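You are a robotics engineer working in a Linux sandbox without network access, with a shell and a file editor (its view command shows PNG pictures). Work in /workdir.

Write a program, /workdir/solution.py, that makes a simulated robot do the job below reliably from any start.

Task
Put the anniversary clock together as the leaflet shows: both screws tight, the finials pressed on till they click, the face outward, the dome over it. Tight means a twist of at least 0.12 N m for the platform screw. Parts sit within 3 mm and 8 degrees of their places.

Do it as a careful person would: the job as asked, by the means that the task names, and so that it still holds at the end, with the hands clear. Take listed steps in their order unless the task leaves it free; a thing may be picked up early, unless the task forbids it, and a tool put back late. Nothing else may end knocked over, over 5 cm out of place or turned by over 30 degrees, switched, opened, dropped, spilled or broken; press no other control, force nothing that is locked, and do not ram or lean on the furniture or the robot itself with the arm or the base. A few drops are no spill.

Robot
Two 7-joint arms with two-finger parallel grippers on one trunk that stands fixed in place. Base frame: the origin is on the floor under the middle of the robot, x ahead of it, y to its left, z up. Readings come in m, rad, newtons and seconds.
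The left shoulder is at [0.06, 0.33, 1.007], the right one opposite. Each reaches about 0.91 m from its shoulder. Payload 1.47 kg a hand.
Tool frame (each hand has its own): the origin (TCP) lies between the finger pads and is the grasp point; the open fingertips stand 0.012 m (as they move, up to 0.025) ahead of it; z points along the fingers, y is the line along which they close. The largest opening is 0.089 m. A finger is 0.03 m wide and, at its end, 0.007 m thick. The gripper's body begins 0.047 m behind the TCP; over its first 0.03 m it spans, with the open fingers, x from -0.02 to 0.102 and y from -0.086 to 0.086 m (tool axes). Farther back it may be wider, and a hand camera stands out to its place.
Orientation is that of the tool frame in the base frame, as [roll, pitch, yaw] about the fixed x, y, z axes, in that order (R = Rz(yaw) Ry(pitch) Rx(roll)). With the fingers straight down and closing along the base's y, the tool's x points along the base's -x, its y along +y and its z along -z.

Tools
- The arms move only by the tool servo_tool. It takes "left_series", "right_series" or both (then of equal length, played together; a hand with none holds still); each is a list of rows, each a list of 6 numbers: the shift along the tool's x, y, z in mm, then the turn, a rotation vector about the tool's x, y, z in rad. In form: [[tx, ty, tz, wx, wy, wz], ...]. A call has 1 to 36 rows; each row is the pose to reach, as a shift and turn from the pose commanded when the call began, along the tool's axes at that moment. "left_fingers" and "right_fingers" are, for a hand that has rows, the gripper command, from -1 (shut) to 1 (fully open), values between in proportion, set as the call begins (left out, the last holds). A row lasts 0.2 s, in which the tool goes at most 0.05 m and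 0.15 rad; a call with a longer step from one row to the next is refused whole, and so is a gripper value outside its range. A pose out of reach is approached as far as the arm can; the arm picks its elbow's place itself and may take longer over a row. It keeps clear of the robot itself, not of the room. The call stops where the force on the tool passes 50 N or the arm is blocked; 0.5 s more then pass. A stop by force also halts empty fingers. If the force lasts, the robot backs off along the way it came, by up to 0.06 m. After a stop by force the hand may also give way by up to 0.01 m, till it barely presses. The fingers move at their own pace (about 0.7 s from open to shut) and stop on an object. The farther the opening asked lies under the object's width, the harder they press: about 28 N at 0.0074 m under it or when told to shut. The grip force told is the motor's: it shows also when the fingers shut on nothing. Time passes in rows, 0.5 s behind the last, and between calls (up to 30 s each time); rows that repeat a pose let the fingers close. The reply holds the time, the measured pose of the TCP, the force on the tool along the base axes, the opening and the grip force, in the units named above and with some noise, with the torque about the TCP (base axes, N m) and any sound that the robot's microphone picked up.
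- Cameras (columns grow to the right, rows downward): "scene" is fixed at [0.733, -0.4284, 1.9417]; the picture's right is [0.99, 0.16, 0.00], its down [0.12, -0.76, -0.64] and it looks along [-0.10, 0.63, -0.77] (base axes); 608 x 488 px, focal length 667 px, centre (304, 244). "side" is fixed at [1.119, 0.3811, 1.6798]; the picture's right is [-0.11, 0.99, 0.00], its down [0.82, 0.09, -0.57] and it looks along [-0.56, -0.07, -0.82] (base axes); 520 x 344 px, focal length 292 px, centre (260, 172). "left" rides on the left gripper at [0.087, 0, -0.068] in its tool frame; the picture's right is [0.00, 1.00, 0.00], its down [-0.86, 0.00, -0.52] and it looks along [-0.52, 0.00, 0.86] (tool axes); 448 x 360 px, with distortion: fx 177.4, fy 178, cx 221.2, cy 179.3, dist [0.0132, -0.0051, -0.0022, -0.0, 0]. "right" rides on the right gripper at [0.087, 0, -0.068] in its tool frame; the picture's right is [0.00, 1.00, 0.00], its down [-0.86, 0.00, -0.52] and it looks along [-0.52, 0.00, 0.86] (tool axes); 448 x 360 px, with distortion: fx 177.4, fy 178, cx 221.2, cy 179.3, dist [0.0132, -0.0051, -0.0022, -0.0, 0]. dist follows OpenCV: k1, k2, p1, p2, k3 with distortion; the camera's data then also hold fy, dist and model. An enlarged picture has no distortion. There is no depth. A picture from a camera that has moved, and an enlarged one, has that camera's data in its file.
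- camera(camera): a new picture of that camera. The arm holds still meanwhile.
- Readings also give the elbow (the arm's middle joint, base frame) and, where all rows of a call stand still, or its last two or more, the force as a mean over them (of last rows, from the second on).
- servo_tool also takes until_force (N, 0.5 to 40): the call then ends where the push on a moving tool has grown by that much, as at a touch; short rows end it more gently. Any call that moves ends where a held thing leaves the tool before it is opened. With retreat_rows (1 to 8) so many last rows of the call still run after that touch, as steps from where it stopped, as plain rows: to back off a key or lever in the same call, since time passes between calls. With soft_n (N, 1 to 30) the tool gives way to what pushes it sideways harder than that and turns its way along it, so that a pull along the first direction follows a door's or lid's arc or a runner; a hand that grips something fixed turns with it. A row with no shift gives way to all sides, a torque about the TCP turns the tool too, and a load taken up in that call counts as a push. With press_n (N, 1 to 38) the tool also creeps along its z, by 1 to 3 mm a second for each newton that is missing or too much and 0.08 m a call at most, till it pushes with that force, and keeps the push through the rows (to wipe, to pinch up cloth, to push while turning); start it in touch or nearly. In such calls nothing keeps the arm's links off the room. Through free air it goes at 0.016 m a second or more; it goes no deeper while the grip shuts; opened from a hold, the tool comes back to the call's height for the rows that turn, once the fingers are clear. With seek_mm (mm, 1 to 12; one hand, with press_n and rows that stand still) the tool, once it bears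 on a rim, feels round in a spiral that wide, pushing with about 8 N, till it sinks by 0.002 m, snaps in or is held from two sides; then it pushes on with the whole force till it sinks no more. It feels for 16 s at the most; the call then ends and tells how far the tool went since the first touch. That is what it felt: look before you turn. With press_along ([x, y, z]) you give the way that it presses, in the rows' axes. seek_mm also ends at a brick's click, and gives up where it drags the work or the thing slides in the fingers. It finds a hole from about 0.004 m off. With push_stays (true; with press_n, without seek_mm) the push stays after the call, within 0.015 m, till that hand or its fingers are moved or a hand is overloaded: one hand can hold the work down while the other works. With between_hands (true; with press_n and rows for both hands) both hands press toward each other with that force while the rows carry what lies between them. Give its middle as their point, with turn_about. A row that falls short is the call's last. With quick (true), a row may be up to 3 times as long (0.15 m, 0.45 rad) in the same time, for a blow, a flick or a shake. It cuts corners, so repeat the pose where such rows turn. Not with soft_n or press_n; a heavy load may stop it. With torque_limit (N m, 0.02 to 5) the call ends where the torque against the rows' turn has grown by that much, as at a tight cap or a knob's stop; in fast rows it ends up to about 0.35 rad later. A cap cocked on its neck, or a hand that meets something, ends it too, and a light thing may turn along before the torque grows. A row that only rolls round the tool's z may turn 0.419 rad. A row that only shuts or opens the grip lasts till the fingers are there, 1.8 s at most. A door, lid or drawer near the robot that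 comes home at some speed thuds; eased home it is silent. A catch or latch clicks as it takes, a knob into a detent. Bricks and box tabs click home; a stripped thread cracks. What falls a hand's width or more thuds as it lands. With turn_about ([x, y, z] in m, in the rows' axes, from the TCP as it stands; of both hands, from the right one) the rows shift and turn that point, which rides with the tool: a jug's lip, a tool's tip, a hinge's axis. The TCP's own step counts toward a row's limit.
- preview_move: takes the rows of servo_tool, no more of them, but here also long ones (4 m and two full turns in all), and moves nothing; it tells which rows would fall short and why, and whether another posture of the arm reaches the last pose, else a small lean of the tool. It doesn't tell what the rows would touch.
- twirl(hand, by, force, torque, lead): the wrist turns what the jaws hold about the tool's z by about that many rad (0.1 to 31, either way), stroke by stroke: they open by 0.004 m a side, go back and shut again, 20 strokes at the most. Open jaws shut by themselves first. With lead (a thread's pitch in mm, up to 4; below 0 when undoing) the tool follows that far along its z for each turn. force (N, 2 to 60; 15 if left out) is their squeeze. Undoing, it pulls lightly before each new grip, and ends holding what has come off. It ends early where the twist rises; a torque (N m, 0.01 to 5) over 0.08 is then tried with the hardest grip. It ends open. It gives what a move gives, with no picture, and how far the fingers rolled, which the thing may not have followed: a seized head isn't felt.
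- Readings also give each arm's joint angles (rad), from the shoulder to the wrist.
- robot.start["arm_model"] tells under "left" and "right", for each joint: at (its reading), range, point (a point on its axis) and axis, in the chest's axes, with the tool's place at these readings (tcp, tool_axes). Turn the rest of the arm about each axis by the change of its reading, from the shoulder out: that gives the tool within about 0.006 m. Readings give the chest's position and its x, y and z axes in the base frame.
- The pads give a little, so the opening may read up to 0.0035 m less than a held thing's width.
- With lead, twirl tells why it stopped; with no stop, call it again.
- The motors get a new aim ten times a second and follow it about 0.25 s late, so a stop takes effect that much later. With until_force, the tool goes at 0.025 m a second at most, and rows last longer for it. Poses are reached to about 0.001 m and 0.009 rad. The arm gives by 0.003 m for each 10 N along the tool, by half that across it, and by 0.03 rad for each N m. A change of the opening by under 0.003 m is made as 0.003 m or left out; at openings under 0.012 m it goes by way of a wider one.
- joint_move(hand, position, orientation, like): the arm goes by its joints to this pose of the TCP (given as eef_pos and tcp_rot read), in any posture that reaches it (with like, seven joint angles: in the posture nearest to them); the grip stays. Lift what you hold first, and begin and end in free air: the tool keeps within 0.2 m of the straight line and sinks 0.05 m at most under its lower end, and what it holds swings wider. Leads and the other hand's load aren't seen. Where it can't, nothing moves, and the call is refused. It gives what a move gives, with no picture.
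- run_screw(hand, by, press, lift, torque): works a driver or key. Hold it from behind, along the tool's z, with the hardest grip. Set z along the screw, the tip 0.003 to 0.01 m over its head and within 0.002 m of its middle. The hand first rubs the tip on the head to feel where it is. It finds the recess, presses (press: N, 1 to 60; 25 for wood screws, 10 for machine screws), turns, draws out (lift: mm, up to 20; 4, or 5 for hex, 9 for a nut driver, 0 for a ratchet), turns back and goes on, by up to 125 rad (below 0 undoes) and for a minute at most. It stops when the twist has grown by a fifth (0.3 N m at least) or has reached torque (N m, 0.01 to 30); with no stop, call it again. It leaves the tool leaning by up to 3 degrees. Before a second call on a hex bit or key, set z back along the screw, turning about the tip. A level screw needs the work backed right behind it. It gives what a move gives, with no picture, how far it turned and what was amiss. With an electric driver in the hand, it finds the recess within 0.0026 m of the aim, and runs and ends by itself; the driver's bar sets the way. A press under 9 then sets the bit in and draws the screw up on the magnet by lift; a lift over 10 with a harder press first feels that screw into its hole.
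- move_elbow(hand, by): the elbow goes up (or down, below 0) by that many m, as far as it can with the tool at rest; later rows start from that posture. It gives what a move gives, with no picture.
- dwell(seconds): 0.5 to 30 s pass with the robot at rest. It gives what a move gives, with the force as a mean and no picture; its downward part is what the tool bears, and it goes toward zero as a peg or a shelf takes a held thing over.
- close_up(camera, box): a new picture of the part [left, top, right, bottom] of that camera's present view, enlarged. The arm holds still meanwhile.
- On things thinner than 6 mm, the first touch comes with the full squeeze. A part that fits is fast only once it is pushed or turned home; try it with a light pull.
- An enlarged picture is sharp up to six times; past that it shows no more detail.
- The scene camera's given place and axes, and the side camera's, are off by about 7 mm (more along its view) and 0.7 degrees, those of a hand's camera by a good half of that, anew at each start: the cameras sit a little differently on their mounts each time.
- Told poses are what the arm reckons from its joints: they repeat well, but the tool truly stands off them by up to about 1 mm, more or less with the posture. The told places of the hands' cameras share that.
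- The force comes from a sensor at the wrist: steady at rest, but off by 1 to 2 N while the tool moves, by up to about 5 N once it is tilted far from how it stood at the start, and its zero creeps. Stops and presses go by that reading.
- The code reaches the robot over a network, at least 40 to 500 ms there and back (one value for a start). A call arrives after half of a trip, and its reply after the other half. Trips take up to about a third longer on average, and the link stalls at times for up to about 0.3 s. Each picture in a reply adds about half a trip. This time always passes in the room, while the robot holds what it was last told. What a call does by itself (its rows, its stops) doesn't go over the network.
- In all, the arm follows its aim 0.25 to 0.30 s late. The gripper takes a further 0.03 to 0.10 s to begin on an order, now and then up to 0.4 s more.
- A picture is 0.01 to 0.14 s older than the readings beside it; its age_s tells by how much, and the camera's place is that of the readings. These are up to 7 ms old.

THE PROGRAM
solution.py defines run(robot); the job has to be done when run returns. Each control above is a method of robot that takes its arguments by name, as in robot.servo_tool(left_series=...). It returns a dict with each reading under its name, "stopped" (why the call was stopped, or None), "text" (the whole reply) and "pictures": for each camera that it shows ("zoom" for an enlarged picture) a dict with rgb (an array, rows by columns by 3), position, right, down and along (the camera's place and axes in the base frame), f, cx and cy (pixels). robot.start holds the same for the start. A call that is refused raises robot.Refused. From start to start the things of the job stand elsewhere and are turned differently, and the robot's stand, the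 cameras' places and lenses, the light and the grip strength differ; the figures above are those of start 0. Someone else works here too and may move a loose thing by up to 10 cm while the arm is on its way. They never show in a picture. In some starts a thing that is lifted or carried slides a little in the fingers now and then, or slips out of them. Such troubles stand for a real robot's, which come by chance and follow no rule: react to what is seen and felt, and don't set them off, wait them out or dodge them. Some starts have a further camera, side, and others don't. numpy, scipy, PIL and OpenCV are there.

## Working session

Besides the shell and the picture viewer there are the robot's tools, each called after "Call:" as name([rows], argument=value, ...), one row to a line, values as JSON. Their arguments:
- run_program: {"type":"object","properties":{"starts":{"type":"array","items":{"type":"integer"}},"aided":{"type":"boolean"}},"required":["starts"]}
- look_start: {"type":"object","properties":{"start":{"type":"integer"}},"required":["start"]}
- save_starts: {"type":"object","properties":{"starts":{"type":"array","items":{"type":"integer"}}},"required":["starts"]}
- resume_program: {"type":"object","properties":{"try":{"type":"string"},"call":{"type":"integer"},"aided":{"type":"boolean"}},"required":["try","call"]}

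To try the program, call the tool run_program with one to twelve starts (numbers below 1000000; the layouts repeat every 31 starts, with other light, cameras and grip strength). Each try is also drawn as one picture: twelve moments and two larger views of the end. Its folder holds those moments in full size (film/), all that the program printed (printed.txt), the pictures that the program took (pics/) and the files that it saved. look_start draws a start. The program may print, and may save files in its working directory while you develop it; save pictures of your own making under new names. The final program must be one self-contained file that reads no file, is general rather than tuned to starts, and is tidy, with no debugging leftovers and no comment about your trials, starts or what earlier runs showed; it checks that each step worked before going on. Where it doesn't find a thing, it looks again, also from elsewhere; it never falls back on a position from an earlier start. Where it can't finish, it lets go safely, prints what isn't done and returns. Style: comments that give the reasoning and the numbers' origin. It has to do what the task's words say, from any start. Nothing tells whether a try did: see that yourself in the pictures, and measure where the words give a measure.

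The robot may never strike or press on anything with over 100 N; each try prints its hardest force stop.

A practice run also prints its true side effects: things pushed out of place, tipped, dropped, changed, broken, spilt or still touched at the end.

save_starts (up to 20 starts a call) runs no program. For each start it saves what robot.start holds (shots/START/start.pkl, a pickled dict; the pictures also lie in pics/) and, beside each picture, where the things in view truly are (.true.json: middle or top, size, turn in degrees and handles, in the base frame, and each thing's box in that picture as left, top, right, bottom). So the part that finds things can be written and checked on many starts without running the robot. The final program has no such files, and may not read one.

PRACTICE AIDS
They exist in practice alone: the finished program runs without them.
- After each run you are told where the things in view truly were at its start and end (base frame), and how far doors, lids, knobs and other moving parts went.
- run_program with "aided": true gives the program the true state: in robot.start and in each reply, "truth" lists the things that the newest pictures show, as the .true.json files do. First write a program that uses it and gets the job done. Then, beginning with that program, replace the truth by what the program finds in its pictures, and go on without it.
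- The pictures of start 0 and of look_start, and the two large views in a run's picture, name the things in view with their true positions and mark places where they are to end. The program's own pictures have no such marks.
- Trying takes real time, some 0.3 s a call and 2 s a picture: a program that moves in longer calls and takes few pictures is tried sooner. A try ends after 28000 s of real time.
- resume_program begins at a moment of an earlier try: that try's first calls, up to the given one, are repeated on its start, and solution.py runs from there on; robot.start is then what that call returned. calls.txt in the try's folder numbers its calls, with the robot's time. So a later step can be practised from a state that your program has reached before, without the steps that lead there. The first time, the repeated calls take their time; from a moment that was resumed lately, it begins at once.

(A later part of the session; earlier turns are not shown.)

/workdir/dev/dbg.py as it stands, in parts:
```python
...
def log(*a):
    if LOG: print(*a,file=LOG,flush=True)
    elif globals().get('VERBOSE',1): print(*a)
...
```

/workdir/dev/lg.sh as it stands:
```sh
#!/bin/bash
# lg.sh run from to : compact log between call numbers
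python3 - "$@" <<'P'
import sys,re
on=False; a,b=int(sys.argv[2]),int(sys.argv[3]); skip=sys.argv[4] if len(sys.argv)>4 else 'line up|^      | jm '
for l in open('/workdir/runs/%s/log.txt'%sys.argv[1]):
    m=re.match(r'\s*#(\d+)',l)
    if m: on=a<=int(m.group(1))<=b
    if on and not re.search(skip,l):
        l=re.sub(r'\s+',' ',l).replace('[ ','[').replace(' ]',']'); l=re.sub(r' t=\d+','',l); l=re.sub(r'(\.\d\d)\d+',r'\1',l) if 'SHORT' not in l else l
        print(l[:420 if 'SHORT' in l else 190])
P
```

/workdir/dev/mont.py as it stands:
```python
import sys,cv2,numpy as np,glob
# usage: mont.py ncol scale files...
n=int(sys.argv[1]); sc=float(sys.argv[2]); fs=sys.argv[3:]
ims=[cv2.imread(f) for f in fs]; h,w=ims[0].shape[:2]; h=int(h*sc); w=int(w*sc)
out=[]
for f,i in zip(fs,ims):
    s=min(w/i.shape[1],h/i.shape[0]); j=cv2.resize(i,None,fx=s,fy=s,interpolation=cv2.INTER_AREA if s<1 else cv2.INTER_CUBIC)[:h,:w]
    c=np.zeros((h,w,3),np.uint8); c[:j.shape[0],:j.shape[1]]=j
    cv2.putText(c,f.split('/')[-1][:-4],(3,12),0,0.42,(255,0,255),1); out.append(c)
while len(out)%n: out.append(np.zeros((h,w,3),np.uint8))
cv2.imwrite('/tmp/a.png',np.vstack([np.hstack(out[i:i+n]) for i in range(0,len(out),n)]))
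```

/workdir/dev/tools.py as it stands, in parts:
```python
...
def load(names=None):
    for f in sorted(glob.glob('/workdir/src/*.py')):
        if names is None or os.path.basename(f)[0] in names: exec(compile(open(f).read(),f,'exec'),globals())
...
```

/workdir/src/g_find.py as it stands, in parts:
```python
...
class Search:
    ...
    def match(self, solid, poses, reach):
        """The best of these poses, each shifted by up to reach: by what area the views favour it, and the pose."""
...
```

View /tmp/a.png

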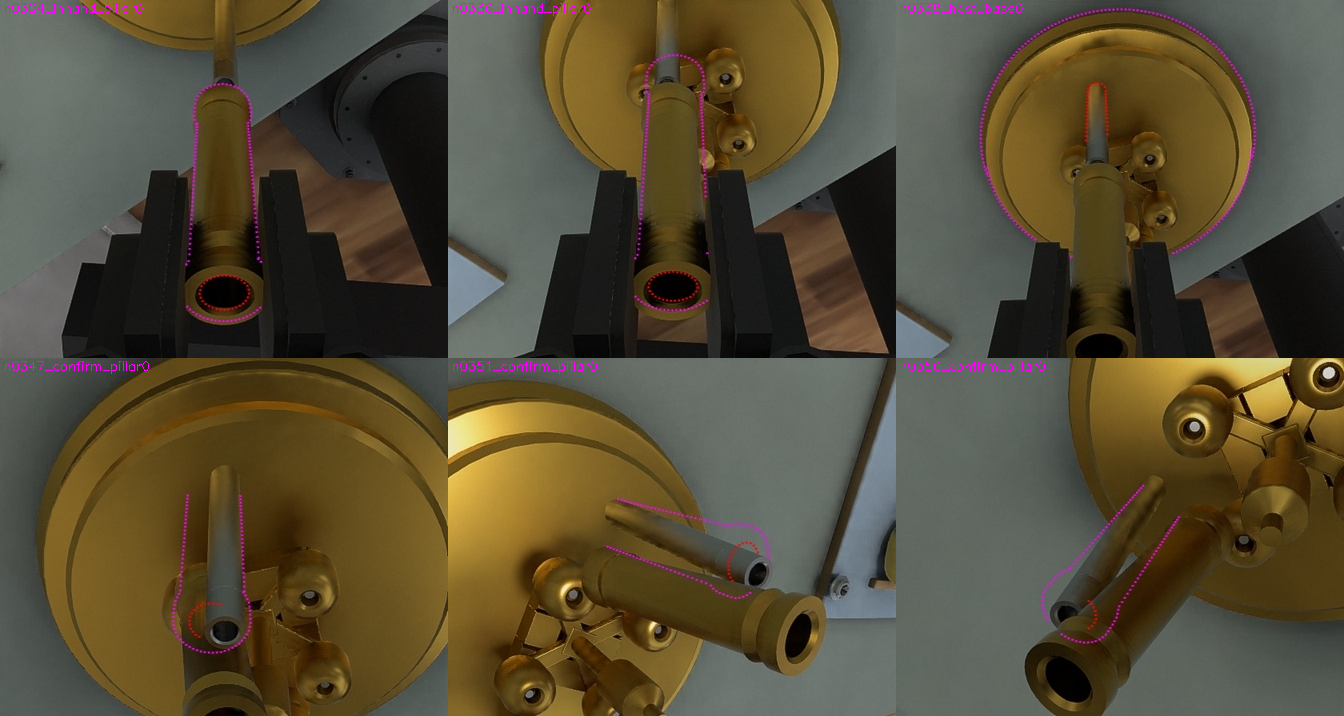

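```bash
cd /workdir; grep -n "TROUBLE" runs/054_start{1,3,10,17,6}/log.txt | cut -c1-170 | awk -F: '!s[$1 $3]++'; f(){ grep -B$3 -m1 "$2" runs/054_start$1/log.txt | grep -v " jm \|line up" | sed 's/  */ /g' | cut -c1-170; echo; }; f 1 "no hand can" 14; f 3 "no hand can" 16; f 10 "fingers closed" 14
```

```text
runs/054_start1/log.txt:540:TROUBLE no hand can take the face as it lies ['work', 'bring', 'take']
runs/054_start3/log.txt:79:TROUBLE the weight slipped out of the left hand ['work', 'bring', 'insert', 'travel', 'cross_over', 'swing_to', 'use']
runs/054_start3/log.txt:138:TROUBLE the weight slipped out of the left hand ['work', 'bring', 'set_down', 'travel', 'cross_over', 'swing_to', 'use']
runs/054_start3/log.txt:368:TROUBLE no hand can take the screw as it lies ['work', 'bring', 'take']
runs/054_start10/log.txt:223:TROUBLE the fingers closed to 0.0 mm on the screw ['work', 'bring', 'take', 'pick', 'grasp']
runs/054_start10/log.txt:300:TROUBLE no hand can take the screw as it lies ['work', 'bring', 'take']
runs/054_start17/log.txt:138:TROUBLE the base is not where it was ['work', 'bring', 'insert', 'look', 'measure_host', 'follow']
runs/054_start17/log.txt:226:TROUBLE the platform is no longer where it was ['work', 'bring', 'take', 'pick']
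runs/054_start17/log.txt:275:TROUBLE the part is nowhere to be seen ['work', 'bring', 'take']
runs/054_start17/log.txt:339:TROUBLE the platform is not where it was ['work', 'bring', 'take', 'examine']
runs/054_start17/log.txt:424:TROUBLE the screw is not where it was ['work', 'bring', 'take', 'examine']
runs/054_start17/log.txt:428:TROUBLE the left arm stopped: stopped in row 9 (left hand): the arm was blocked (upper arm on something outside); the commanded pose is now t
runs/054_start17/log.txt:500:TROUBLE joint_move was refused: it found no way there; nothing moved ['work', 'bring', 'set_down', 'travel', 'cross_over', 'swing_to', 'use',
runs/054_start6/log.txt:211:TROUBLE the fingers closed to 11.1 mm on the screw ['work', 'bring', 'take', 'pick', 'grasp']
runs/054_start6/log.txt:466:TROUBLE the finial slipped out of the right hand ['work', 'bring', 'take', 'pick', 'move', 'go', 'play', 'use']
#914 t=1376 plan face left 0.5872 left 1.008 direct [ -19.87 0. 59.25 -2081.73 2081.73 -274.06]
#923 t=1386 examine face [763.9 314.7 775.5] tilt 0.0 0.7907
#923 t=1386 plan face left 0.5872 None inf staged None
#923 t=1386 plan face left 0.5872 None inf staged None
#923 t=1386 plan face left 0.5872 None inf staged None
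#923 t=1386 without dome 0 inf inf
#923 t=1386 plan face left 0.5872 None inf staged None
#923 t=1386 without screwdriver 0 inf inf
#923 t=1386 plan face left 0.5872 None inf staged None
#923 t=1386 without dome 2 inf inf
#923 t=1386 plan face left 0.5872 None inf staged None
#923 t=1386 without screwdriver 2 inf inf
TROUBLE no hand can take the face as it lies ['work', 'bring', 'take']

#727 t=1082 examine screw [ 579.4 -312.5 751.9] tilt 40.1 0.7531
#727 t=1082 plan screw right 1.4864 None inf staged None
#727 t=1082 plan screw right 1.4864 None inf staged None
#727 t=1082 without dome 0 inf inf
#727 t=1082 plan screw right 1.4864 None inf staged None
#727 t=1082 without finial 0 inf inf
#727 t=1082 plan screw right 1.4864 None inf staged None
#727 t=1082 without screwdriver 0 inf inf
#727 t=1082 plan screw right 1.4864 None inf staged None
#727 t=1082 without dome 3 inf inf
#727 t=1082 plan screw right 1.4864 None inf staged None
#727 t=1082 without finial 3 inf inf
#727 t=1082 plan screw right 1.4864 None inf staged None
#727 t=1082 without screwdriver 3 inf inf
TROUBLE no hand can take the screw as it lies ['work', 'bring', 'take']

#412 t=581 confirm platform [596.8 62.9 836.4] tilt 0.2 0.8095 [ 1.27 0.22 -1.92 -1.16 3.08 8.8 ]
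#415 t=585 confirm platform [597.2 64.2 837.7] tilt 0.5 0.8212 [-0.11 0.14 -0.64 -6.64 -3.83 3.89]
#416 t=585 mark bit [583.3 24.1 836.2] tilt 0.0 0.8627 [ 0.16 -0.38 -0. ]
#417 t=585 mark bit [611. 103.5 836.2] tilt 0.0 0.7708 [ 0.12 -0.37 -0. ]
#417 t=585 step fit the screw (2 to go)
#417 t=585 plan screw left 1.484 right 10.0862 staged [ 15.18 0. 25.01 -0. -2268.93 -0. ]
#427 t=599 examine screw [ 677.9 -345.8 753. ] tilt 0.0 0.8646
#427 t=599 plan screw left 1.484 right 1.4912 direct [ 0. 0. 29.92 -0. -3141.59 -0. ]
#431 t=606 last look screw [ 678. -345.9 752.9] tilt 0.0 0.8669 0.8807
#434 t=612 grip screw 0.009 0.0 [ 0.75 0.05 -2.42 1.6 2.03 -0. ]
TROUBLE the fingers closed to 0.0 mm on the screw ['work', 'bring', 'take', 'pick', 'grasp']
```

```bash
cd /workdir; python dev/mont.py 4 0.72 runs/054_start1/n0923_examine_face?.jpg runs/054_start3/n0727_examine_screw?.jpg runs/054_start10/n0427_examine_screw?.jpg runs/054_start10/n0431_last*.jpg $(ls runs/054_start10/n05*_last*.jpg | head -1); grep -A60 "#434 t=612" runs/054_start10/log.txt >/dev/null; dev/lg.sh 054_start10 435 640 | grep -v "without\|None inf" | head -30; dev/lg.sh 054_start6 400 440 | grep -B4 TROUBLE; grep -h "grip screw" runs/05*/log.txt runs/049*/log.txt | sed 's/  */ /g'| cut -c1-100
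```

```text
#436 step fit the screw (2 to go) 
#499 survey table 0.74 
#513 base turn bit [596.8 64.4 804.9] tilt 0.0 0.77 [0.09 -0.18 -0.55 -0.16 0.48 -0.65] 
#513 plan screw left 1.58 right 7.30 staged [-15.18 0. 25.01 0. 2268.93 0.] 
#522 examine screw [676.1 -348.4 752.4] tilt 0.0 0.81 
#522 plan screw left 1.58 right 1.58 direct [-5. 0. 29.92 -0. -3141.59 -0.] 
#526 last look screw [676.1 -348.4 752.5] tilt 0.0 0.82 0.86 
#529 grip screw 0.00 0.0 [0.72 1.04 -2.53 0.45 -2.98 2.] 
TROUBLE the fingers closed to 0.0 mm on the screw ['work', 'bring', 'take', 'pick', 'grasp'] 
#531 step fit the screw (2 to go) 
#600 survey table 0.74 
#613 base turn bit [596.8 64.1 805.1] tilt 0.0 0.77 [-0.19 -0.17 -0.36 0.16 0.66 -0.51] 
#625 examine screw [667.9 -76. 744.5] tilt 64.9 0.43 
#630 examine screw [667.1 -74.5 743.7] tilt 25.5 0.51 
TROUBLE no hand can take the screw as it lies ['work', 'bring', 'take'] 
#632 step fit the screw (2 to go) 
#429 examine screw [566.4 -41.2 744.1] tilt 0.0 0.84 
#429 plan screw left 1.48 left 1.49 direct [0. 0. 29.92 -0. -3141.59 -0.] 
#433 last look screw [566.4 -41.1 744.2] tilt 0.0 0.76 0.78 
#436 grip screw 0.00 0.01 [-0.12 0.06 -0.45 1.59 3.03 0.] 
TROUBLE the fingers closed to 11.1 mm on the screw ['work', 'bring', 'take', 'pick', 'grasp'] 
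#703 t=1038 grip screwdriver 0.0288 0.0302 [-0.43 -0.51 -0.32 0.5 4.51 -0.93]
#711 t=1053 grip screwdriver 0.0346 0.0317 [ 0.27 0.08 -0.76 1.48 0.95 3. ]
#860 t=1228 grip screwdriver 0.0288 0.0288 [ 0.09 -0.53 0.18 4.56 -0.3 3.84]
#984 t=1342 grip screwdriver 0.0288 0.0302 [-0.32 -0.98 -0.43 -3.79 -0.2 1.16]
#993 t=1356 grip screwdriver 0.0346 0.0313 [-0.05 -0.25 -0.19 1.38 0.97 -3.18]
#1143 t=1533 grip screwdriver 0.0288 0.0288 [ 0.31 -0.12 -0.29 4.61 -1.88 0.52]
#702 t=1036 grip screwdriver 0.0288 0.0302 [-0.14 -0.31 -0.41 -2.08 1.18 -3.94]
#711 t=1052 grip screwdriver 0.0346 0.0313 [ 0.37 -0.53 -0.36 0.67 -1.96 -1.06]
#848 t=1222 grip screwdriver 0.0288 0.0295 [ 0.29 0.03 0.09 -1.23 -0.21 -1.18]
#473 t=570 grip screw 0.009 0.0088 [ 0.11 -0.28 -0.03 -4.59 7.01 -1.98]
#513 t=719 grip screw 0.009 0.0088 [ 0.24 0.09 -0.06 -0.6 0.01 0.81]
#552 t=878 grip screwdriver 0.0288 0.0297 [ 0.1 0.37 -0.14 -4.02 -1.53 2.23]
#561 t=892 grip screwdriver 0.0346 0.0315 [ 0.5 0.31 -0.48 -0.31 2.01 4.47]
#640 t=990 grip screwdriver 0.0288 0.0301 [-0.36 -0.24 -0.13 0.23 -4.42 2.95]
#434 t=612 grip screw 0.009 0.0 [ 0.75 0.05 -2.42 1.6 2.03 -0. ]
#529 t=721 grip screw 0.009 0.0 [ 0.72 1.04 -2.53 0.45 -2.98 2. ]
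#990 t=944 grip screw 0.0047 0.0036 [ 0.33 -0.09 -0.19 -5.09 2.02 2.19]
#1135 t=1094 grip screw 0.0047 0.004 [ 0.34 -0.27 -0.04 -0.37 2.03 -1.59]
#1164 t=1142 grip screw 0.0047 0.004 [ 0.02 0.54 0.03 -4.71 -2.02 -3.92]
#1298 t=1254 grip screw 0.0047 0.0036 [ 0.33 0.43 -0.26 -2.2 0.03 -6.08]
#1431 t=1377 grip screw 0.0047 0.004 [ 0.03 0.18 -0.43 2.12 0.02 3.15]
#1640 t=1531 grip screw 0.0047 0.004 [ 0.23 0.59 -0.37 3.91 3.03 2.24]
#694 t=926 grip screw 0.009 0.0108 [-0.07 -0.42 -0.04 0.4 2.02 -3.4 ]
#410 t=587 grip screw 0.0123 0.0124 [ 0.63 0.18 -0.14 1.74 -0.92 0.37]
#436 t=628 grip screw 0.009 0.0111 [-0.12 0.06 -0.45 1.59 3.03 0. ]
#631 t=849 grip screw 0.009 0.0089 [ 0.38 -0.17 -0.66 0.6 2. 3.8 ]
#675 t=1026 grip screw 0.0123 0.0124 [ 0.12 0.09 0.06 -1.22 -3.44 0.4 ]
#703 t=1069 grip screw 0.009 0.0089 [-0.16 0.5 -0.43 -1.59 -1.98 0.74]
#777 t=1286 grip screwdriver 0.0288 0.0305 [-0.55 -0.06 -0.58 -4.38 1.8 -1.31]
#786 t=1306 grip screwdriver 0.0346 0.0313 [-0.23 0.04 0.36 3.85 4.81 3.11]
#872 t=1434 grip screwdriver 0.0288 0.0292 [-0.01 -0.24 0.02 -3.7 -0.79 1.9 ]
#442 t=511 grip screw 0.0123 0.0125 [-0.02 0.14 -0.08 -3.05 0.06 1.5 ]
#467 t=542 grip screw 0.009 0.009 [-0.45 -0.09 -0.35 -1.6 0. 1. ]
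#740 t=891 grip screw 0.0123 0.0125 [ 0.15 -0.22 -0.11 1.47 -3.58 -1.21]
#768 t=925 grip screw 0.009 0.009 [ 0.28 -0.65 -0.71 -1.6 -3. -1.04]
#812 t=1128 grip screwdriver 0.0346 0.0355 [ 0.07 -0.22 -0.21 -0.42 0.75 -4.66]
#952 t=1254 grip screwdriver 0.0346 0.0359 [ 0.39 0.17 -0.26 1.59 -1.33 4.93]
#1091 t=1396 grip screwdriver 0.0346 0.0355 [-0.13 0.17 0.08 -0.86 -1.75 4.31]
#1236 t=1518 grip screwdriver 0.0346 0.0355 [-0.31 0.37 -0.23 5.33 -1.66 -3.98]
#1374 t=1643 grip screwdriver 0.0346 0.0355 [-0.26 0.51 -0.54 1.43 -0.81 1. ]
#1512 t=1760 grip screwdriver 0.0346 0.0355 [-0.45 0.17 -0.54 1.22 -4.03 3.61]
#441 t=536 grip screw 0.009 0.0086 [-0.35 0.53 0.04 1.61 -1.97 -0.17]
#583 t=673 grip screw 0.0123 0.0122 [-0.33 -0.21 -0.1 2.02 -3.11 0.11]
#613 t=711 grip screw 0.009 0.0086 [ 0.08 0.14 0.2 4.61 -4. 0.61]
#656 t=867 grip screw 0.009 0.0086 [-0. -0.24 -0.46 1.61 2.04 -1.95]
#703 t=1044 grip screwdriver 0.0346 0.0356 [-0.01 0.25 -0.55 -0.32 5. 1.67]
#844 t=1179 grip screwdriver 0.0346 0.0356 [-0.1 0.16 -0.11 2.06 -1.95 3.36]
#970 t=1314 grip screwdriver 0.0346 0.0356 [-0.3 0.26 -0.38 -3.04 -6.38 0.92]
#1108 t=1451 grip screwdriver 0.0346 0.0356 [-0.59 0.23 -0.24 2. -1.11 -1.27]
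#1239 t=1581 grip screwdriver 0.0346 0.036 [-0.5 -0.3 0.38 -2.84 -1.6 3.71]
#1367 t=1708 grip screwdriver 0.0346 0.0356 [ 0.32 0.02 -0.22 0.27 -0.81 1.5 ]
#1495 t=1841 grip screwdriver 0.0346 0.0353 [ 0.09 -0.14 0.03 3.82 1.07 -1.92]
```

View /tmp/a.png

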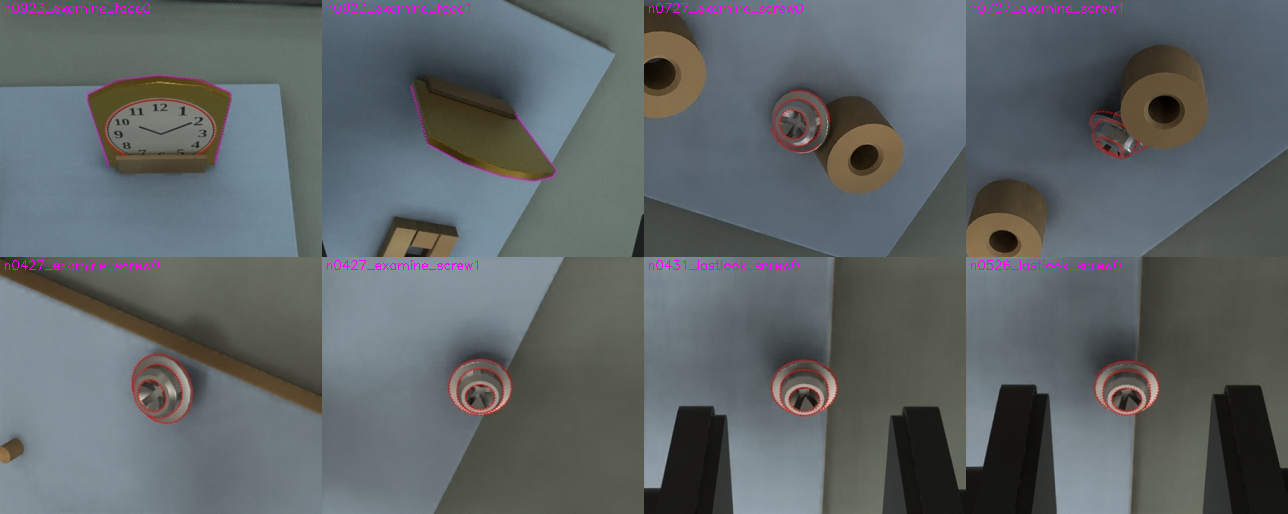

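```bash
cd /workdir; cat > /tmp/x.py <<'E'
import pickle,numpy as np,sys
np.set_printoptions(suppress=True,precision=2,linewidth=200)
Q=pickle.load(open('runs/%s/q.pkl'%sys.argv[1],'rb'))
for n,h,k,rows,a,b in Q:
    if int(sys.argv[2])<=n<=int(sys.argv[3]): print(n,h,k,rows and len(rows),rows and np.round(rows[-1],2),(np.array(b[0])*1000).round(1),np.round(b[2],2))
E
cp /tmp/x.py dev/ql.py; python dev/ql.py 054_start10 428 436; python dev/ql.py 054_start10 524 530; sed -n '428,436p' runs/054_start10/calls.txt; sed -n '/^def hand_boxes/,/^def hand_corners/p;/^def fingertip/,+6p;/^RIGHT_BOARD/,+12p;/^LEFT_BOARD/,+12p' src/c_models.py
```

```text
428 right joint_move None None [ 678.  -345.6  818.7] [-0.03  0.66  0.    1.55  0.    0.94 -0.02]
429 right servo_tool 2 [-0.03  0.28 18.05 -0.    0.   -0.  ] [ 677.9 -346.1  800.1] [-0.02  0.68 -0.    1.56 -0.    0.89 -0.02]
432 right servo_tool 4 [ 0.02 -0.15  9.77  0.   -0.   -0.  ] [ 678.1 -346.1  790.9] [-0.02  0.7  -0.    1.57 -0.    0.87 -0.02]
433 right servo_tool 8 [-0.07 -0.12 12.12  0.   -0.    0.  ] [ 677.4 -345.8  778.9] [-0.03  0.72  0.    1.56  0.    0.86 -0.03]
434 right servo_tool 1 [0. 0. 0. 0. 0. 0.] [ 678.7 -345.9  781. ] [-0.03  0.72  0.    1.56  0.    0.86 -0.03]
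435 right servo_tool 1 [0. 0. 0. 0. 0. 0.] [ 678.  -346.5  780.8] [-0.03  0.72  0.    1.57  0.    0.86 -0.03]
436 right servo_tool 6 [  0.02   0.   -40.     0.     0.     0.  ] [ 677.6 -346.   819.1] [-0.03  0.65  0.    1.55  0.    0.93 -0.03]
524 right servo_tool 2 [ 0.59  0.08 17.86 -0.   -0.   -0.  ] [ 681.4 -348.5  799.7] [-0.02  0.7  -0.    1.54 -0.    0.9  -0.04]
527 right servo_tool 4 [-0.18 -0.09  9.74  0.   -0.    0.  ] [ 681.5 -348.8  790.2] [-0.02  0.71 -0.01  1.54  0.    0.88 -0.03]
528 right servo_tool 8 [-0.17 -0.19 12.01  0.   -0.   -0.  ] [ 681.1 -348.4  778.7] [-0.02  0.73 -0.01  1.55  0.    0.86 -0.03]
529 right servo_tool 1 [0. 0. 0. 0. 0. 0.] [ 681.8 -349.4  780.7] [-0.03  0.74 -0.    1.54  0.    0.87 -0.03]
530 right servo_tool 1 [0. 0. 0. 0. 0. 0.] [ 681.4 -348.6  778.5] [-0.03  0.74 -0.    1.54  0.    0.87 -0.03]
428 603.7 s joint_move
429 605.5 s servo_tool
430 605.7 s close_up
431 606.2 s close_up
432 608.0 s servo_tool
433 610.4 s servo_tool
434 611.7 s servo_tool
435 612.9 s servo_tool
436 614.9 s servo_tool
LEFT_BOARD = board([
    *[turned([(1.8, 0), (1.8, 8)], WOOD, (x, -90), 8) for x in (-90, -40, 10, 60)],
    *[block((x - 4, x + 4), (55, 95), (0, 9.5), WOOD) for x in (-75, -15)],
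    block((68.5, 101.5), 16.5, (0, 7), WOOD), block((55, 95), (80, 90), (0, 9), WOOD)])

RIGHT_BOARD = board([
RIGHT_BOARD = board([
    *[turned([(1.8, 0), (1.8, 6)], WOOD, (100, y), 8) for y in (40, 95)],
    *[turned([(1.8, 0), (1.8, 6)], WOOD, (100, y), 8) for y in (40, 95)],
    *[turned([(8, 0), (8, 12.4)], WOOD, (x, -100)) for x in (60, 105)],
    *[turned([(8, 0), (8, 12.4)], WOOD, (x, -100)) for x in (60, 105)],
    *[block((-104, -14), (y - 2.5, y + 2.5), (0, 7), WOOD) for y in (-70, -110)]])
    *[block((-104, -14), (y - 2.5, y + 2.5), (0, 7), WOOD) for y in (-70, -110)]])


# An A3 sheet that leans back on its easel; the origin is the middle of its lower edge.
# An A3 sheet that leans back on its easel; the origin is the middle of its lower edge.
LEAFLET = Solid(
LEAFLET = Solid(
    [Piece([(x, y, z) for x in (-210, 210) for y, z in ((0, 0), (1, 0), (149, 257), (150, 257))], DIAL),
    [Piece([(x, y, z) for x in (-210, 210) for y, z in ((0, 0), (1, 0), (149, 257), (150, 257))], DIAL),
     Piece([(x, y, z) for x in (-210, 210) for y, z in ((8, 0), (190, 0), (152, 250))], OTHER)], spacing=8 * MM)


# ---------------------------------------------------------------- the hand

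def fingertip(opening):
    """How far the tips stand ahead of the TCP: 12 mm when open, and they swing on links of 55 mm."""
    return 0.012 + np.sqrt(0.055 ** 2 - (opening / 2 - 0.009) ** 2) - 0.042


def finger_plate(half, y, z, corner):
    arc = np.linspace(0, np.pi / 2, 4)
def hand_boxes(opening, gap=None):
    """Low and high corners of boxes round the hand's +y half; the fingers come first.

    With gap, the fingers' boxes cover all openings from that one up.
    """
    h, tip = opening / 2 / MM, fingertip(opening if gap is None else gap) / MM
    inner = h if gap is None else gap / 2 / MM
    return np.array([
        [(-FINGER_HALF, inner, tip - 41), (FINGER_HALF, h + 7, tip)],
        [(-8, inner, tip - 41), (8, h + 14, tip - 8.7)],
        [(-15, inner, tip - 70), (15, h + 20, tip - 39)],
        [(-14, h + 20, tip - 75), (14, h + 36, tip - 50)],
        [(-9, h + 36, -100), (9, h + 53, tip - 60)],
        [(-28, -54, -100), (34, 54, -47)],          # body
        [(-42, -54, -290), (42, 54, -100)],         # body and wrist
        [(-59, -19, -125), (-28, 19, -80)],         # connector
        [(66, -26, -78), (105, 26, -55)],           # camera
        [(66, -26, -102), (118, 26, -72)],
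        [(34, -14, -130), (90, 14, -85)]]) * MM     # its bracket


# What one hand has to leave to the other; the robot stops by itself before their bodies meet.
HAND = Solid([block(16, 60, (-47, 25)), block((-75, 135), 105, (-150, -40)), block(75, 75, (-320, -150))], spacing=15 * MM)


def box_gaps(points, T, boxes, rounded=0):
    """The least distance of the points from each box and its mirror image in y; the boxes' frame has the pose T.

    The first so many boxes have a finger's round corners.
    """
    own = np.float32(T[:3, :3].T) @ np.float32(points.T) - np.float32(T[:3, 3] @ T[:3, :3])[:, None]
    own[1] = np.abs(own[1])
    low, high = np.float32(boxes.transpose(1, 2, 0)[..., None])
    own = own[:, ((own > low.min(1) - 0.025) & (own < high.max(1) + 0.025)).all(0)]
    over = np.maximum(low - own[:, None], own[:, None] - high)
    if rounded:
        r = FINGER_CORNER * MM
        x, z = over[0, :rounded] + r, over[2, :rounded] + r
        over[0, :rounded] = np.hypot(np.maximum(x, 0), np.maximum(z, 0)) + np.minimum(np.maximum(x, z), 0) - r
        over[2, :rounded] = -1
    return (np.sqrt((np.maximum(over, 0) ** 2).sum(0)) + np.minimum(over.max(0), 0)).min(1, initial=0.025)


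def hand_corners(boxes):
```

```bash
cd /workdir; grep -h "platform at\| head " runs/054*/log.txt runs/049*/log.txt | sed 's/  */ /g' | cut -c1-110 | head -16; sed -n '118,140p' runs/054_start17/log.txt | sed 's/  */ /g' | cut -c1-150; echo; sed -n '216,227p;264,276p;330,340p' runs/054_start17/log.txt | sed 's/  */ /g' | cut -c1-150
```

```text
#490 t=593 platform at True 0.6618 0.0175 [-0.5 -0.8 0.6]
#492 t=596 head 0.0088 [0.09 0.58 4.19] [-0.4 -0.8 1.3]
#529 t=740 platform at True 0.5481 0.0175 [ 0.2 -0.7 1. ]
#531 t=743 head 0.0088 [0.12 0.3 4.29] [ 0.6 -0.3 2.2]
#711 t=950 platform at True 0.1601 0.0176 [0. 0.2 0.6]
#713 t=954 head 0.0088 [-0.19 0.05 4.19] [-0.8 0.2 1.4]
#649 t=874 platform at True 0.9934 0.0184 [0.5 0.2 1.1]
#651 t=877 head 0.0089 [0.04 0.33 3.99] [-0.1 -0.4 2. ]
#721 t=1092 platform at True 0.6086 0.0175 [ 0. -0.5 0.8]
#723 t=1096 head 0.0089 [-0.06 0.4 4.29] [-0.4 1.5 2.1]
#488 t=566 platform at True 0.5652 0.0175 [-0.5 -0.1 0.3]
#490 t=568 head 0.009 [ 0.05 -0.64 3.98] [-0.5 0.1 1.4]
#787 t=944 platform at True 0.697 0.0175 [-0.3 -0.3 -0.1]
#789 t=947 head 0.009 [ 0.22 -0.44 4.08] [-0.6 -0.4 0.6]
#632 t=738 platform at True 0.6057 0.0176 [-0.2 0.4 0.2]
#634 t=741 head 0.0086 [-0.14 -0.04 3.8 ] [1.1 0.1 0.3]
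 #268 jm left dt 1.4 dq 0.50 dp 0.32 miss 0.03 1.1 [ 0.4 0.7 0. 1.2 0. 1.2 -0.3] 
#271 t=311 in hand weight [648.4 64.7 808.1] tilt 0.3 0.6778 [ 0.09 -0.03 -0.04 -0.15 0.37 -0. ]
#273 t=311 host base [648.1 85.4 787.4] tilt 0.0 0.8942 [-0.05 -0.11 -0.03 0.1 -0.03 3.11]
#275 t=311 host pendulum [647.6 85.9 796.6] tilt 0.0 0.7246 [ 0.25 -0.05 0.02 0.18 0.25 -19.61]
#276 t=314 line up [ 0.35 1.02 -0.44]
#277 t=315 line up [ 0.11 -0.02 0.12]
#278 t=319 lowered True [-0.04 0.25 0.7 ] [0.3 0.1 0.6]
#282 t=321 confirm weight [649.7 63.5 782.5] tilt 0.1 0.6854 [-1.37 -1.47 -0.48 2.33 -0.23 0. ]
#282 t=321 step fit the pillar (2 to go)
#282 t=321 plan pillar left 0.145 left 0.1744 direct [ 0. 0. 72.78 -0. -3141.59 -0. ]
 #284 jm left dt 1.9 dq 0.94 dp 0.29 miss 0.01 0.9 [ 0.3 0.3 -0.3 2.1 -0.7 0.6 0.6] 
 #288 jm left dt 2.4 dq 0.97 dp 0.04 miss 0.07 0.8 [-0.4 0.5 0.2 1.9 0.3 0.7 0.2] 
#291 t=330 examine pillar [654.3 429.6 780.8] tilt 0.0 0.656
#291 t=330 plan pillar left 0.145 left 0.1501 direct [ 0. 0. 72.78 -0. -3141.59 -0. ]
 #293 jm left dt 1.2 dq 0.33 dp 0.02 miss 0.00 0.5 [-0.2 0.5 -0. 1.6 0. 1. -0.1] 
#296 t=334 last look pillar [654.4 429.7 780.3] tilt 0.0 0.5457 0.6757
#299 t=339 grip pillar 0.0152 0.0152 [ 0.28 0.48 -0.12 -5.5 -2.6 -0.46]
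 #301 jm left dt 1.6 dq 0.62 dp 0.38 miss 0.02 1.1 [ 0.5 0.6 -0. 1.4 0. 1.2 0.2] 
#304 t=344 in hand pillar [619.1 57.2 880.2] tilt 0.3 0.6475 [-0.22 -0.13 -0.78 4.21 -0.96 -0.01]
#306 t=344 host base [647.5 85.1 787.4] tilt 0.0 0.0898 [-0.68 0.25 0.01 0.01 0. -1.38]
TROUBLE the base is not where it was ['work', 'bring', 'insert', 'look', 'measure_host', 'follow']
 #308 jm left dt 2.3 dq 0.61 dp 0.37 miss 0.02 1.7 [-0.2 0.5 0. 1.2 0. 1.5 -0.1] 
#311 t=355 set down True [ 0.35 -0.04 0.5 ]

#487 t=514 plan platform left 0.0615 left 8.9467 staged [ -18.56 -12. 27.69 1759.99 1759.99 729.01]
#487 t=514 without dome 0 8.9467 8.9467
#487 t=514 plan platform left 0.0615 left 8.9467 staged [ -18.56 -12. 27.69 1759.99 1759.99 729.01]
#487 t=514 without screwdriver 0 8.9467 8.9467
#487 t=514 plan platform left 0.0615 left 8.9467 staged [ -18.56 -12. 27.69 1759.99 1759.99 729.01]
#487 t=514 without dome 2 8.9467 8.9467
#487 t=514 plan platform left 0.0615 left 8.9467 staged [ -18.56 -12. 27.69 1759.99 1759.99 729.01]
#487 t=514 without screwdriver 2 8.9467 8.9467
 #489 jm left dt 2.1 dq 1.09 dp 0.07 miss 0.02 0.8 [-0. 0.9 -0. 1.3 -0.1 0.5 0.1] 
#492 t=523 last look platform [826. 389. 749.] tilt 15.8 0.5935 0.0598
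TROUBLE the platform is no longer where it was ['work', 'bring', 'take', 'pick']
#494 t=526 step fit the platform (1 to go)
 #650 jm left dt 1.6 dq 0.60 dp 0.04 miss 0.02 0.7 [ 0.9 0.4 -0.3 1.9 -0.6 0.7 0.5] 
 #653 jm left dt 1.7 dq 0.57 dp 0.06 miss 0.06 0.6 [ 0.5 0.2 -0. 2.3 -0.2 0.2 0. ] 
 #654 jm left dt 1.7 dq 0.70 dp 0.06 miss 0.04 0.4 [ 0.4 0.2 -0. 2.7 0. -0.5 -0. ] 
#657 t=671 base turn bit [619.3 77.4 800.2] tilt 0.0 0.759 [ 0.09 -0.12 -0.25 -0.17 -0.06 7.75]
 #658 jm left dt 4.2 dq 0.13 dp 0.03 miss 0.03 0.5 [ 0.4 0.2 -0. 2.7 0. -0.5 0. ] 
 #663 jm left dt 2.1 dq 1.18 dp 0.09 miss 0.01 0.4 [ 0.9 0.4 -0.3 1.9 -0.6 0.8 0.4] 
#666 t=681 on seat platform [619. 77.7 837. ] tilt 15.0 0.2345 [ -0.02 -0.61 -0.3 -262.13 -12.29 -9.31]
 #667 jm left dt 1.9 dq 0.60 dp 0.05 miss 0.01 0.9 [ 0.4 0.6 -0. 1.5 0. 1.1 0.8] 
#670 t=684 host base [619.3 76.8 787.8] tilt 0.0 0.8824 [-0.18 0.06 0.15 0.19 0.31 -0.01]
#672 t=684 mark bit [579.5 63. 835.5] tilt 0.0 0.9111 [-0. -0.24 0. ]
#674 t=684 mark bit [659.1 90.1 835.5] tilt 0.0 0.7 [ 0.04 -0.22 -0. ]
TROUBLE the part is nowhere to be seen ['work', 'bring', 'take']
#676 t=688 step fit the platform (1 to go)
#817 t=793 mark bit [659.4 90.2 835.6] tilt 0.1 0.6714 [ 0. -0.08 -0. ]
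#817 t=793 plan platform left 0.064 left 0.2008 direct [ 0. 0. 20.87 -0. -3141.59 -0. ]
 #818 jm left dt 3.8 dq 0.66 dp 0.36 miss 0.03 2.2 [ 0.2 0.4 -0.3 1.9 -0.6 0.7 0.5] 
 #822 jm left dt 2.3 dq 0.95 dp 0.04 miss 0.05 0.2 [-0.5 0.5 0.2 1.8 0.3 0.7 0.2] 
#825 t=802 pins 0.1
#825 t=802 examine platform [649.1 468. 764.1] tilt 180.0 0.0858
 #826 jm left dt 2.9 dq 1.36 dp 0.09 miss 0.01 0.7 [-0.2 0.3 -0. 2.7 0. -0.7 0. ] 
#829 t=806 pins 0.0513
#829 t=806 examine platform [644.7 465.1 753.5] tilt 162.7 -0.0004
TROUBLE the platform is not where it was ['work', 'bring', 'take', 'examine']
#831 t=809 step fit the platform (1 to go)
```

```bash
cd /workdir; dev/lg.sh 054_start17 950 1660 'line up|without|^      |survey|base turn|step' | grep -v " jm .*miss 0.0" | cut -c1-330 | head -70
```

```text
#953 last look platform [632.7 464.1 754.6] tilt 0.0 0.82 0.90 
#956 grip platform 0.02 0.02 [-0.29 0.04 -0.17 1.66 0.13 0.95] 
#961 in hand platform [618.8 77.4 853.7] tilt 0.7 0.63 [-0.27 -0.05 -0.63 0.32 -11.17 -0.86] 
#963 host base [619.4 77.1 788.1] tilt 0.1 0.99 [0.15 0.21 0.06 0.05 0.09 -0.] 
#965 lowered True [0.06 -0.1 4.4] [0.2 0.1 -1.6] 
#966 swirled 0.6 [0.06 -0.1 0.7] [0. -2.7 0.3] -1.4 
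#970 confirm platform [619.1 77.2 837.8] tilt 1.1 0.74 [0.38 -0.21 -0.09 0.56 -18.46 -5.94] 
#972 mark bit [579.5 63.5 835.8] tilt 0.1 0.92 [-0.14 -0.02 0.] 
#974 mark bit [658.9 90.4 835.7] tilt 0.1 0.60 [-0.29 -0.18 0.] 
#974 plan screw left 1.48 left 7.96 staged [-8.5 0. 29.92 -0. -3141.59 -0.] 
#982 examine screw [542.5 -98.3 743.6] tilt 180.0 0.77 
#982 plan screw left 1.48 left 9.06 staged [-11.42 0. 21.87 0. -1117.01 0.] 
#982 plan screw left 1.48 left 9.06 staged [-11.42 0. 21.87 0. -1117.01 0.] 
#982 plan screw left 1.48 left 9.06 staged [-11.42 0. 21.87 0. -1117.01 0.] 
#982 plan screw left 1.48 left 9.06 staged [-11.42 0. 21.87 0. -1117.01 0.] 
#982 plan screw left 1.48 left 9.06 staged [-11.42 0. 21.87 0. -1117.01 0.] 
#982 plan screw left 1.48 left 9.06 staged [-11.42 0. 21.87 0. -1117.01 0.] 
#982 plan screw left 1.48 left 9.06 staged [-11.42 0. 21.87 0. -1117.01 0.] 
#982 plan screw left 1.48 left 9.06 staged [-11.42 0. 21.87 0. -1117.01 0.] 
#987 last look screw [542.7 -98.3 743.8] tilt 180.0 0.82 0.95 
#990 grip screw 0.00 0.00 [0.33 -0.09 -0.19 -5.09 2.02 2.19] 
#996 in hand screw [631. 375. 780.6] tilt 76.2 0.78 [0.09 -0.01 0.5 -0.01 -0.23 -0.02] 
#998 set down False [-0.16 -0.05 0.21] 
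#1000 plan screw left 1.48 left 5.69 staged [-14.59 0. 25.6 0. 2443.46 0.] 
#1008 examine screw [627.3 379.4 753.8] tilt 85.6 0.29 
 #1011 jm left dt 1.3 dq 0.40 dp 0.02 miss 0.23 0.4 [-1.5 0.7 1. 2.6 -0.6 -0.2 -0.7] 
#1014 examine screw [626.6 378.7 753.5] tilt 75.9 0.20 
TROUBLE the screw is not where it was ['work', 'bring', 'take', 'examine'] 
 #1017 servo_tool heard None stopped stopped in row 9 (left hand): the arm was blocked (upper arm on something outside); the commanded pose is now the measured one 
 #1017 SHORT left pos [0.556, 0.4044, 1.0823] rot [-3.035, -0.783, -0.574] q [-2.224, 0.719, 2.094, 2.337, -0.332, 0.524, -0.525] elbow [-0.0091, 0.495, 1.245] rows 13 [324.78 -32.09 -317.34 -0. -0. -0.] from [0.5438, 0.4163, 0.8216] [-3.041, -0.794, -0.564] [-1.578, 0.707, 1.114, 2.594, -0.394, -0.225, -0.831] 
 #1019 jm left dt 1.7 dq 0.64 dp 0.01 miss 0.10 0.1 [-1.4 0.1 1.3 1.7 0.1 1.3 0.8] 
 #1048 jm left dt 6.2 dq 3.14 dp 0.05 miss 0.12 0.2 [0.1 0.2 0.1 1.6 0.2 1.1 1.8] 
 #1078 jm right dt 3.3 dq 2.18 dp 0.23 miss 0.10 0.6 [-0. 0. 0. 1.8 0.2 1.1 2.2] 
 #1102 jm left dt 2.3 dq 1.21 dp 0.33 miss 0.24 0.4 [0.1 0.1 -0. 2.1 -0. 0.6 0.] 
#1117 plan screw left 1.48 left 5.73 staged [-15.18 0. 25.01 0. 2268.93 0.] 
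 #1119 jm left dt 1.3 dq 0.41 dp 0.28 miss 0.15 1.7 [0.6 0.1 -0.4 2.6 -1.1 0.6 0.9] 
#1127 examine screw [625.1 382. 751.8] tilt 180.0 0.64 
#1127 plan screw left 1.48 left 8.72 staged [-11.42 0. 21.87 0. -1117.01 0.] 
#1127 plan screw left 1.48 left 8.72 staged [-11.42 0. 21.87 0. -1117.01 0.] 
#1127 plan screw left 1.48 left 8.72 staged [-11.42 0. 21.87 0. -1117.01 0.] 
#1127 plan screw left 1.48 left 8.72 staged [-11.42 0. 21.87 0. -1117.01 0.] 
#1127 plan screw left 1.48 left 8.72 staged [-11.42 0. 21.87 0. -1117.01 0.] 
#1127 plan screw left 1.48 left 8.72 staged [-11.42 0. 21.87 0. -1117.01 0.] 
#1132 last look screw [625.1 382. 751.8] tilt 180.0 0.81 0.80 
#1135 grip screw 0.00 0.00 [0.34 -0.27 -0.04 -0.37 2.03 -1.59] 
#1142 in hand screw [630.8 374. 781.1] tilt 76.0 0.84 [0.09 0.01 0.69 -0.01 0.16 -0.03] 
#1144 set down False [0.24 -0.05 -0.3] 
#1146 plan screw left 1.48 left 5.68 staged [-14.59 0. 25.6 0. 2443.46 0.] 
#1155 examine screw [629.9 385. 751.8] tilt 180.0 0.72 
#1155 plan screw left 1.48 left 8.75 staged [-11.42 0. 21.87 0. -1117.01 0.] 
#1155 plan screw left 1.48 left 8.75 staged [-11.42 0. 21.87 0. -1117.01 0.] 
#1155 plan screw left 1.48 left 8.75 staged [-11.42 0. 21.87 0. -1117.01 0.] 
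#1155 plan screw left 1.48 left 8.75 staged [-11.42 0. 21.87 0. -1117.01 0.] 
#1155 plan screw left 1.48 left 8.75 staged [-11.42 0. 21.87 0. -1117.01 0.] 
#1155 plan screw left 1.48 left 8.75 staged [-11.42 0. 21.87 0. -1117.01 0.] 
#1161 last look screw [629.9 384.7 752.2] tilt 180.0 0.71 0.93 
#1164 grip screw 0.00 0.00 [0.02 0.54 0.03 -4.71 -2.02 -3.92] 
TROUBLE joint_move was refused: it found no way there; nothing moved ['work', 'bring', 'set_down', 'travel', 'cross_over', 'swing_to', 'use', 'call'] 
#1171 set down True [0.35 -0.68 0.53] 
 #1249 jm right dt 4.7 dq 1.59 dp 0.16 miss 0.16 0.3 [0.5 0.2 -0.1 1.6 -0.2 1.1 -1.] 
 #1265 jm left dt 2.3 dq 1.21 dp 0.33 miss 0.24 0.7 [0.1 0.1 -0. 2.1 -0. 0.6 0.] 
#1281 plan screw left 1.48 left 6.19 staged [-15.18 0. 25.01 0. 2268.93 0.] 
#1290 examine screw [629.3 385. 751.7] tilt 180.0 0.73 
#1290 plan screw left 1.48 left 8.75 staged [-11.42 0. 21.87 0. -1117.01 0.] 
#1290 plan screw left 1.48 left 8.75 staged [-11.42 0. 21.87 0. -1117.01 0.] 
#1290 plan screw left 1.48 left 8.75 staged [-11.42 0. 21.87 0. -1117.01 0.] 
#1290 plan screw left 1.48 left 8.75 staged [-11.42 0. 21.87 0. -1117.01 0.] 
#1290 plan screw left 1.48 left 8.75 staged [-11.42 0. 21.87 0. -1117.01 0.] 
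#1290 plan screw left 1.48 left 8.75 staged [-11.42 0. 21.87 0. -1117.01 0.] 
#1295 last look screw [629.4 385. 751.7] tilt 180.0 0.76 0.94 
```

```bash
cd /workdir
python - <<'E'
import re,glob
for f in sorted(glob.glob('runs/04[4-9]*/log.txt')+glob.glob('runs/05*/log.txt')):
    for l in open(f):
        m=re.match(r'#(\d+) t=\d+ in hand (\w+) \[.*?\] tilt \S+ (\S+) \[(.*)\]',l)
        if m:
            v=list(map(float,m[4].split()))
            if max(map(abs,v[:3]))>1.3 or max(map(abs,v[3:]))>35 or float(m[3])<.45: print(f[5:-8],m[1],m[2],m[3][:4],v)
E
grep -h "does not sit\|has slipped" runs/04[4-9]*/log.txt runs/05*/log.txt | cut -c1-80 | sort | uniq -c; grep -h " stood " runs/04[4-9]*/log.txt runs/05*/log.txt | sed 's/  */ /g' | cut -c1-60 | tail -12; cat runs/04[4-9]*/log.txt runs/05*/log.txt | grep -c "in hand"
```

```text
044_start1 162 pillar 0.59 [-0.18, -0.03, -1.69, -1.29, 4.8, 0.09]
044_start1 172 pillar 0.59 [-0.16, -0.02, -2.03, -0.7, 7.77, 0.12]
044_start1 184 pillar 0.55 [-0.15, -0.06, -1.76, 2.43, 5.84, 0.04]
044_start16 179 pillar 0.42 [-0.17, -0.01, 0.12, 0.65, -10.35, 0.19]
045_start0 168 pillar 0.46 [0.44, 0.12, -0.82, -8.13, -77.73, -0.49]
045_start0 300 finial 0.49 [1.91, -0.07, 2.73, 0.75, -2.85, -0.43]
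045_start0 317 finial 0.32 [-0.09, -0.02, -0.78, 0.36, 0.28, -0.21]
045_start0 334 finial 0.54 [1.31, -0.03, 1.56, -0.02, 118.21, 0.01]
045_start0 351 finial 0.38 [0.15, -0.02, 0.52, -0.2, -0.06, 0.15]
045_start0 367 finial 0.30 [0.03, -0.05, 0.04, 0.09, -0.0, -0.07]
045_start0 385 finial 0.36 [-0.02, -0.02, -0.33, -0.0, 0.0, 0.0]
045_start0 400 finial 0.30 [-0.07, -0.02, -0.28, 0.25, 0.19, -0.19]
045_start0 555 finial 0.36 [-0.01, -0.09, -0.02, -0.25, 0.07, 0.14]
045_start0 570 finial 0.29 [0.03, 0.02, 0.06, 0.17, 0.04, -0.1]
045_start0 586 finial 0.45 [4.75, -0.05, 7.7, -0.03, -119.59, 0.01]
045_start0 604 finial 0.38 [0.13, 0.0, 0.53, 0.33, -0.21, -0.14]
045_start0 618 finial 0.27 [0.19, 0.0, 0.42, 0.65, 0.45, -0.28]
045_start0 633 finial 0.25 [0.01, 0.11, 0.02, -0.6, 0.06, 0.26]
045_start1 215 platform 0.70 [-0.08, 0.05, 2.18, -5.58, 1.24, 4.06]
045_start1 348 finial 0.37 [0.09, 0.2, 0.5, 1.67, -0.16, -0.97]
045_start1 362 finial 0.41 [4.77, -0.05, 7.83, 2.4, -122.64, -1.21]
045_start1 380 finial 0.37 [-0.06, -0.01, -0.41, 0.86, 0.22, -0.36]
045_start1 545 finial 0.35 [-0.05, -0.08, -0.56, -1.84, -0.24, 1.05]
045_start1 563 finial 0.3 [0.21, -0.06, 0.98, 0.07, -0.31, -0.04]
045_start1 579 finial 0.44 [-0.01, -0.17, -0.34, -0.97, -0.05, 0.55]
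045_start1 612 finial 0.37 [-0.19, -0.04, -1.29, -1.54, -0.05, 0.88]
045_start1 917 dome 0.44 [0.02, -0.01, 0.18, 1.19, 7.54, 0.32]
045_start14 162 pillar 0.38 [-0.06, -0.04, -0.17, 1.23, -8.73, -0.0]
045_start5 167 pillar 0.40 [-0.09, -0.07, -0.05, 1.95, -10.87, 0.0]
046_start12 417 dome 1.0 [-4.92, -0.02, 0.29, 0.23, 100.07, 0.4]
048_start0 395 face 0.37 [0.0, -0.05, -0.51, 1.04, 1.34, -0.34]
049_start16 337 pillar 0.38 [-0.02, -0.11, -0.26, 1.46, -12.59, 0.39]
049_start16 818 screwdriver 0.37 [-0.52, -0.29, 0.5, -1.02, 1.34, -1.02]
049_start16 958 screwdriver 0.40 [-0.01, 0.04, -0.15, 0.09, -0.12, 0.09]
049_start16 1097 screwdriver 0.55 [-2.29, -0.14, 2.23, -1.33, 4.49, -1.32]
049_start16 1242 screwdriver 0.39 [-0.34, -0.19, 0.51, -0.65, 0.91, -0.64]
049_start16 1380 screwdriver 0.57 [-1.91, -0.2, 1.8, -2.17, 3.63, -2.17]
049_start16 1518 screwdriver 0.58 [-1.17, -0.26, 2.46, -2.37, 100.33, -2.09]
049_start3 250 weight 0.76 [-0.03, -0.03, 0.19, -0.16, 125.86, 0.01]
049_start4 709 screwdriver 0.43 [-0.2, -0.07, 0.55, -0.4, -0.9, -0.41]
049_start4 1244 screwdriver 0.65 [-2.77, -0.19, 2.6, -1.65, -20.34, -1.64]
054_start0 336 pillar 0.53 [0.67, 0.22, 0.25, -14.43, 133.36, 0.83]
054_start1 779 finial 0.84 [0.5, 0.01, 1.75, 0.72, -0.6, -0.42]
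054_start1 859 finial 0.67 [0.45, 0.03, 1.73, 1.92, -0.26, -1.1]
054_start10 265 weight 0.73 [1.07, -0.0, 6.91, 0.25, 101.18, -0.05]
054_start6 176 weight 0.37 [0.04, 0.01, -0.01, -0.15, 0.63, -0.26]
      2 TROUBLE the finial does not sit in the fingers as it was taken ['work', 'bring',
#729 t=804 stood True [ 0.04 0.77 11.33] [-2.7 -1. 3.4]
#739 t=814 stood True [ 0.7 -0.36 11.95] [-3.2 -2.2 3.1]
#752 t=825 stood True [ 0.34 0.58 11.59] [-3.1 -0.8 3.1]
#482 t=556 stood True [-0.39 -0.16 3.98] [-0.4 -0.4 0. ]
#781 t=936 stood True [-0.44 -0.4 3.23] [-1. -0.7 -0.4]
#626 t=726 stood True [-0.56 0.06 3.97] [ 0.2 -0.1 0.2]
#670 t=882 stood True [ 0.1 -0.15 3.89] [-0.4 0.3 -0.1]
#484 t=584 stood True [ 0.1 -0.19 3.99] [-0.1 -0.3 -0.1]
#523 t=730 stood True [0.08 0.37 3.52] [ 0.5 1.2 -0.7]
#705 t=940 stood True [-0.4 0.91 4.19] [-0.6 2.4 -0.6]
#643 t=864 stood True [-0.34 -0.05 4.59] [0.5 0.2 0.6]
#715 t=1082 stood True [-0.24 0.23 4.01] [-0.2 0.2 0.2]
294
```

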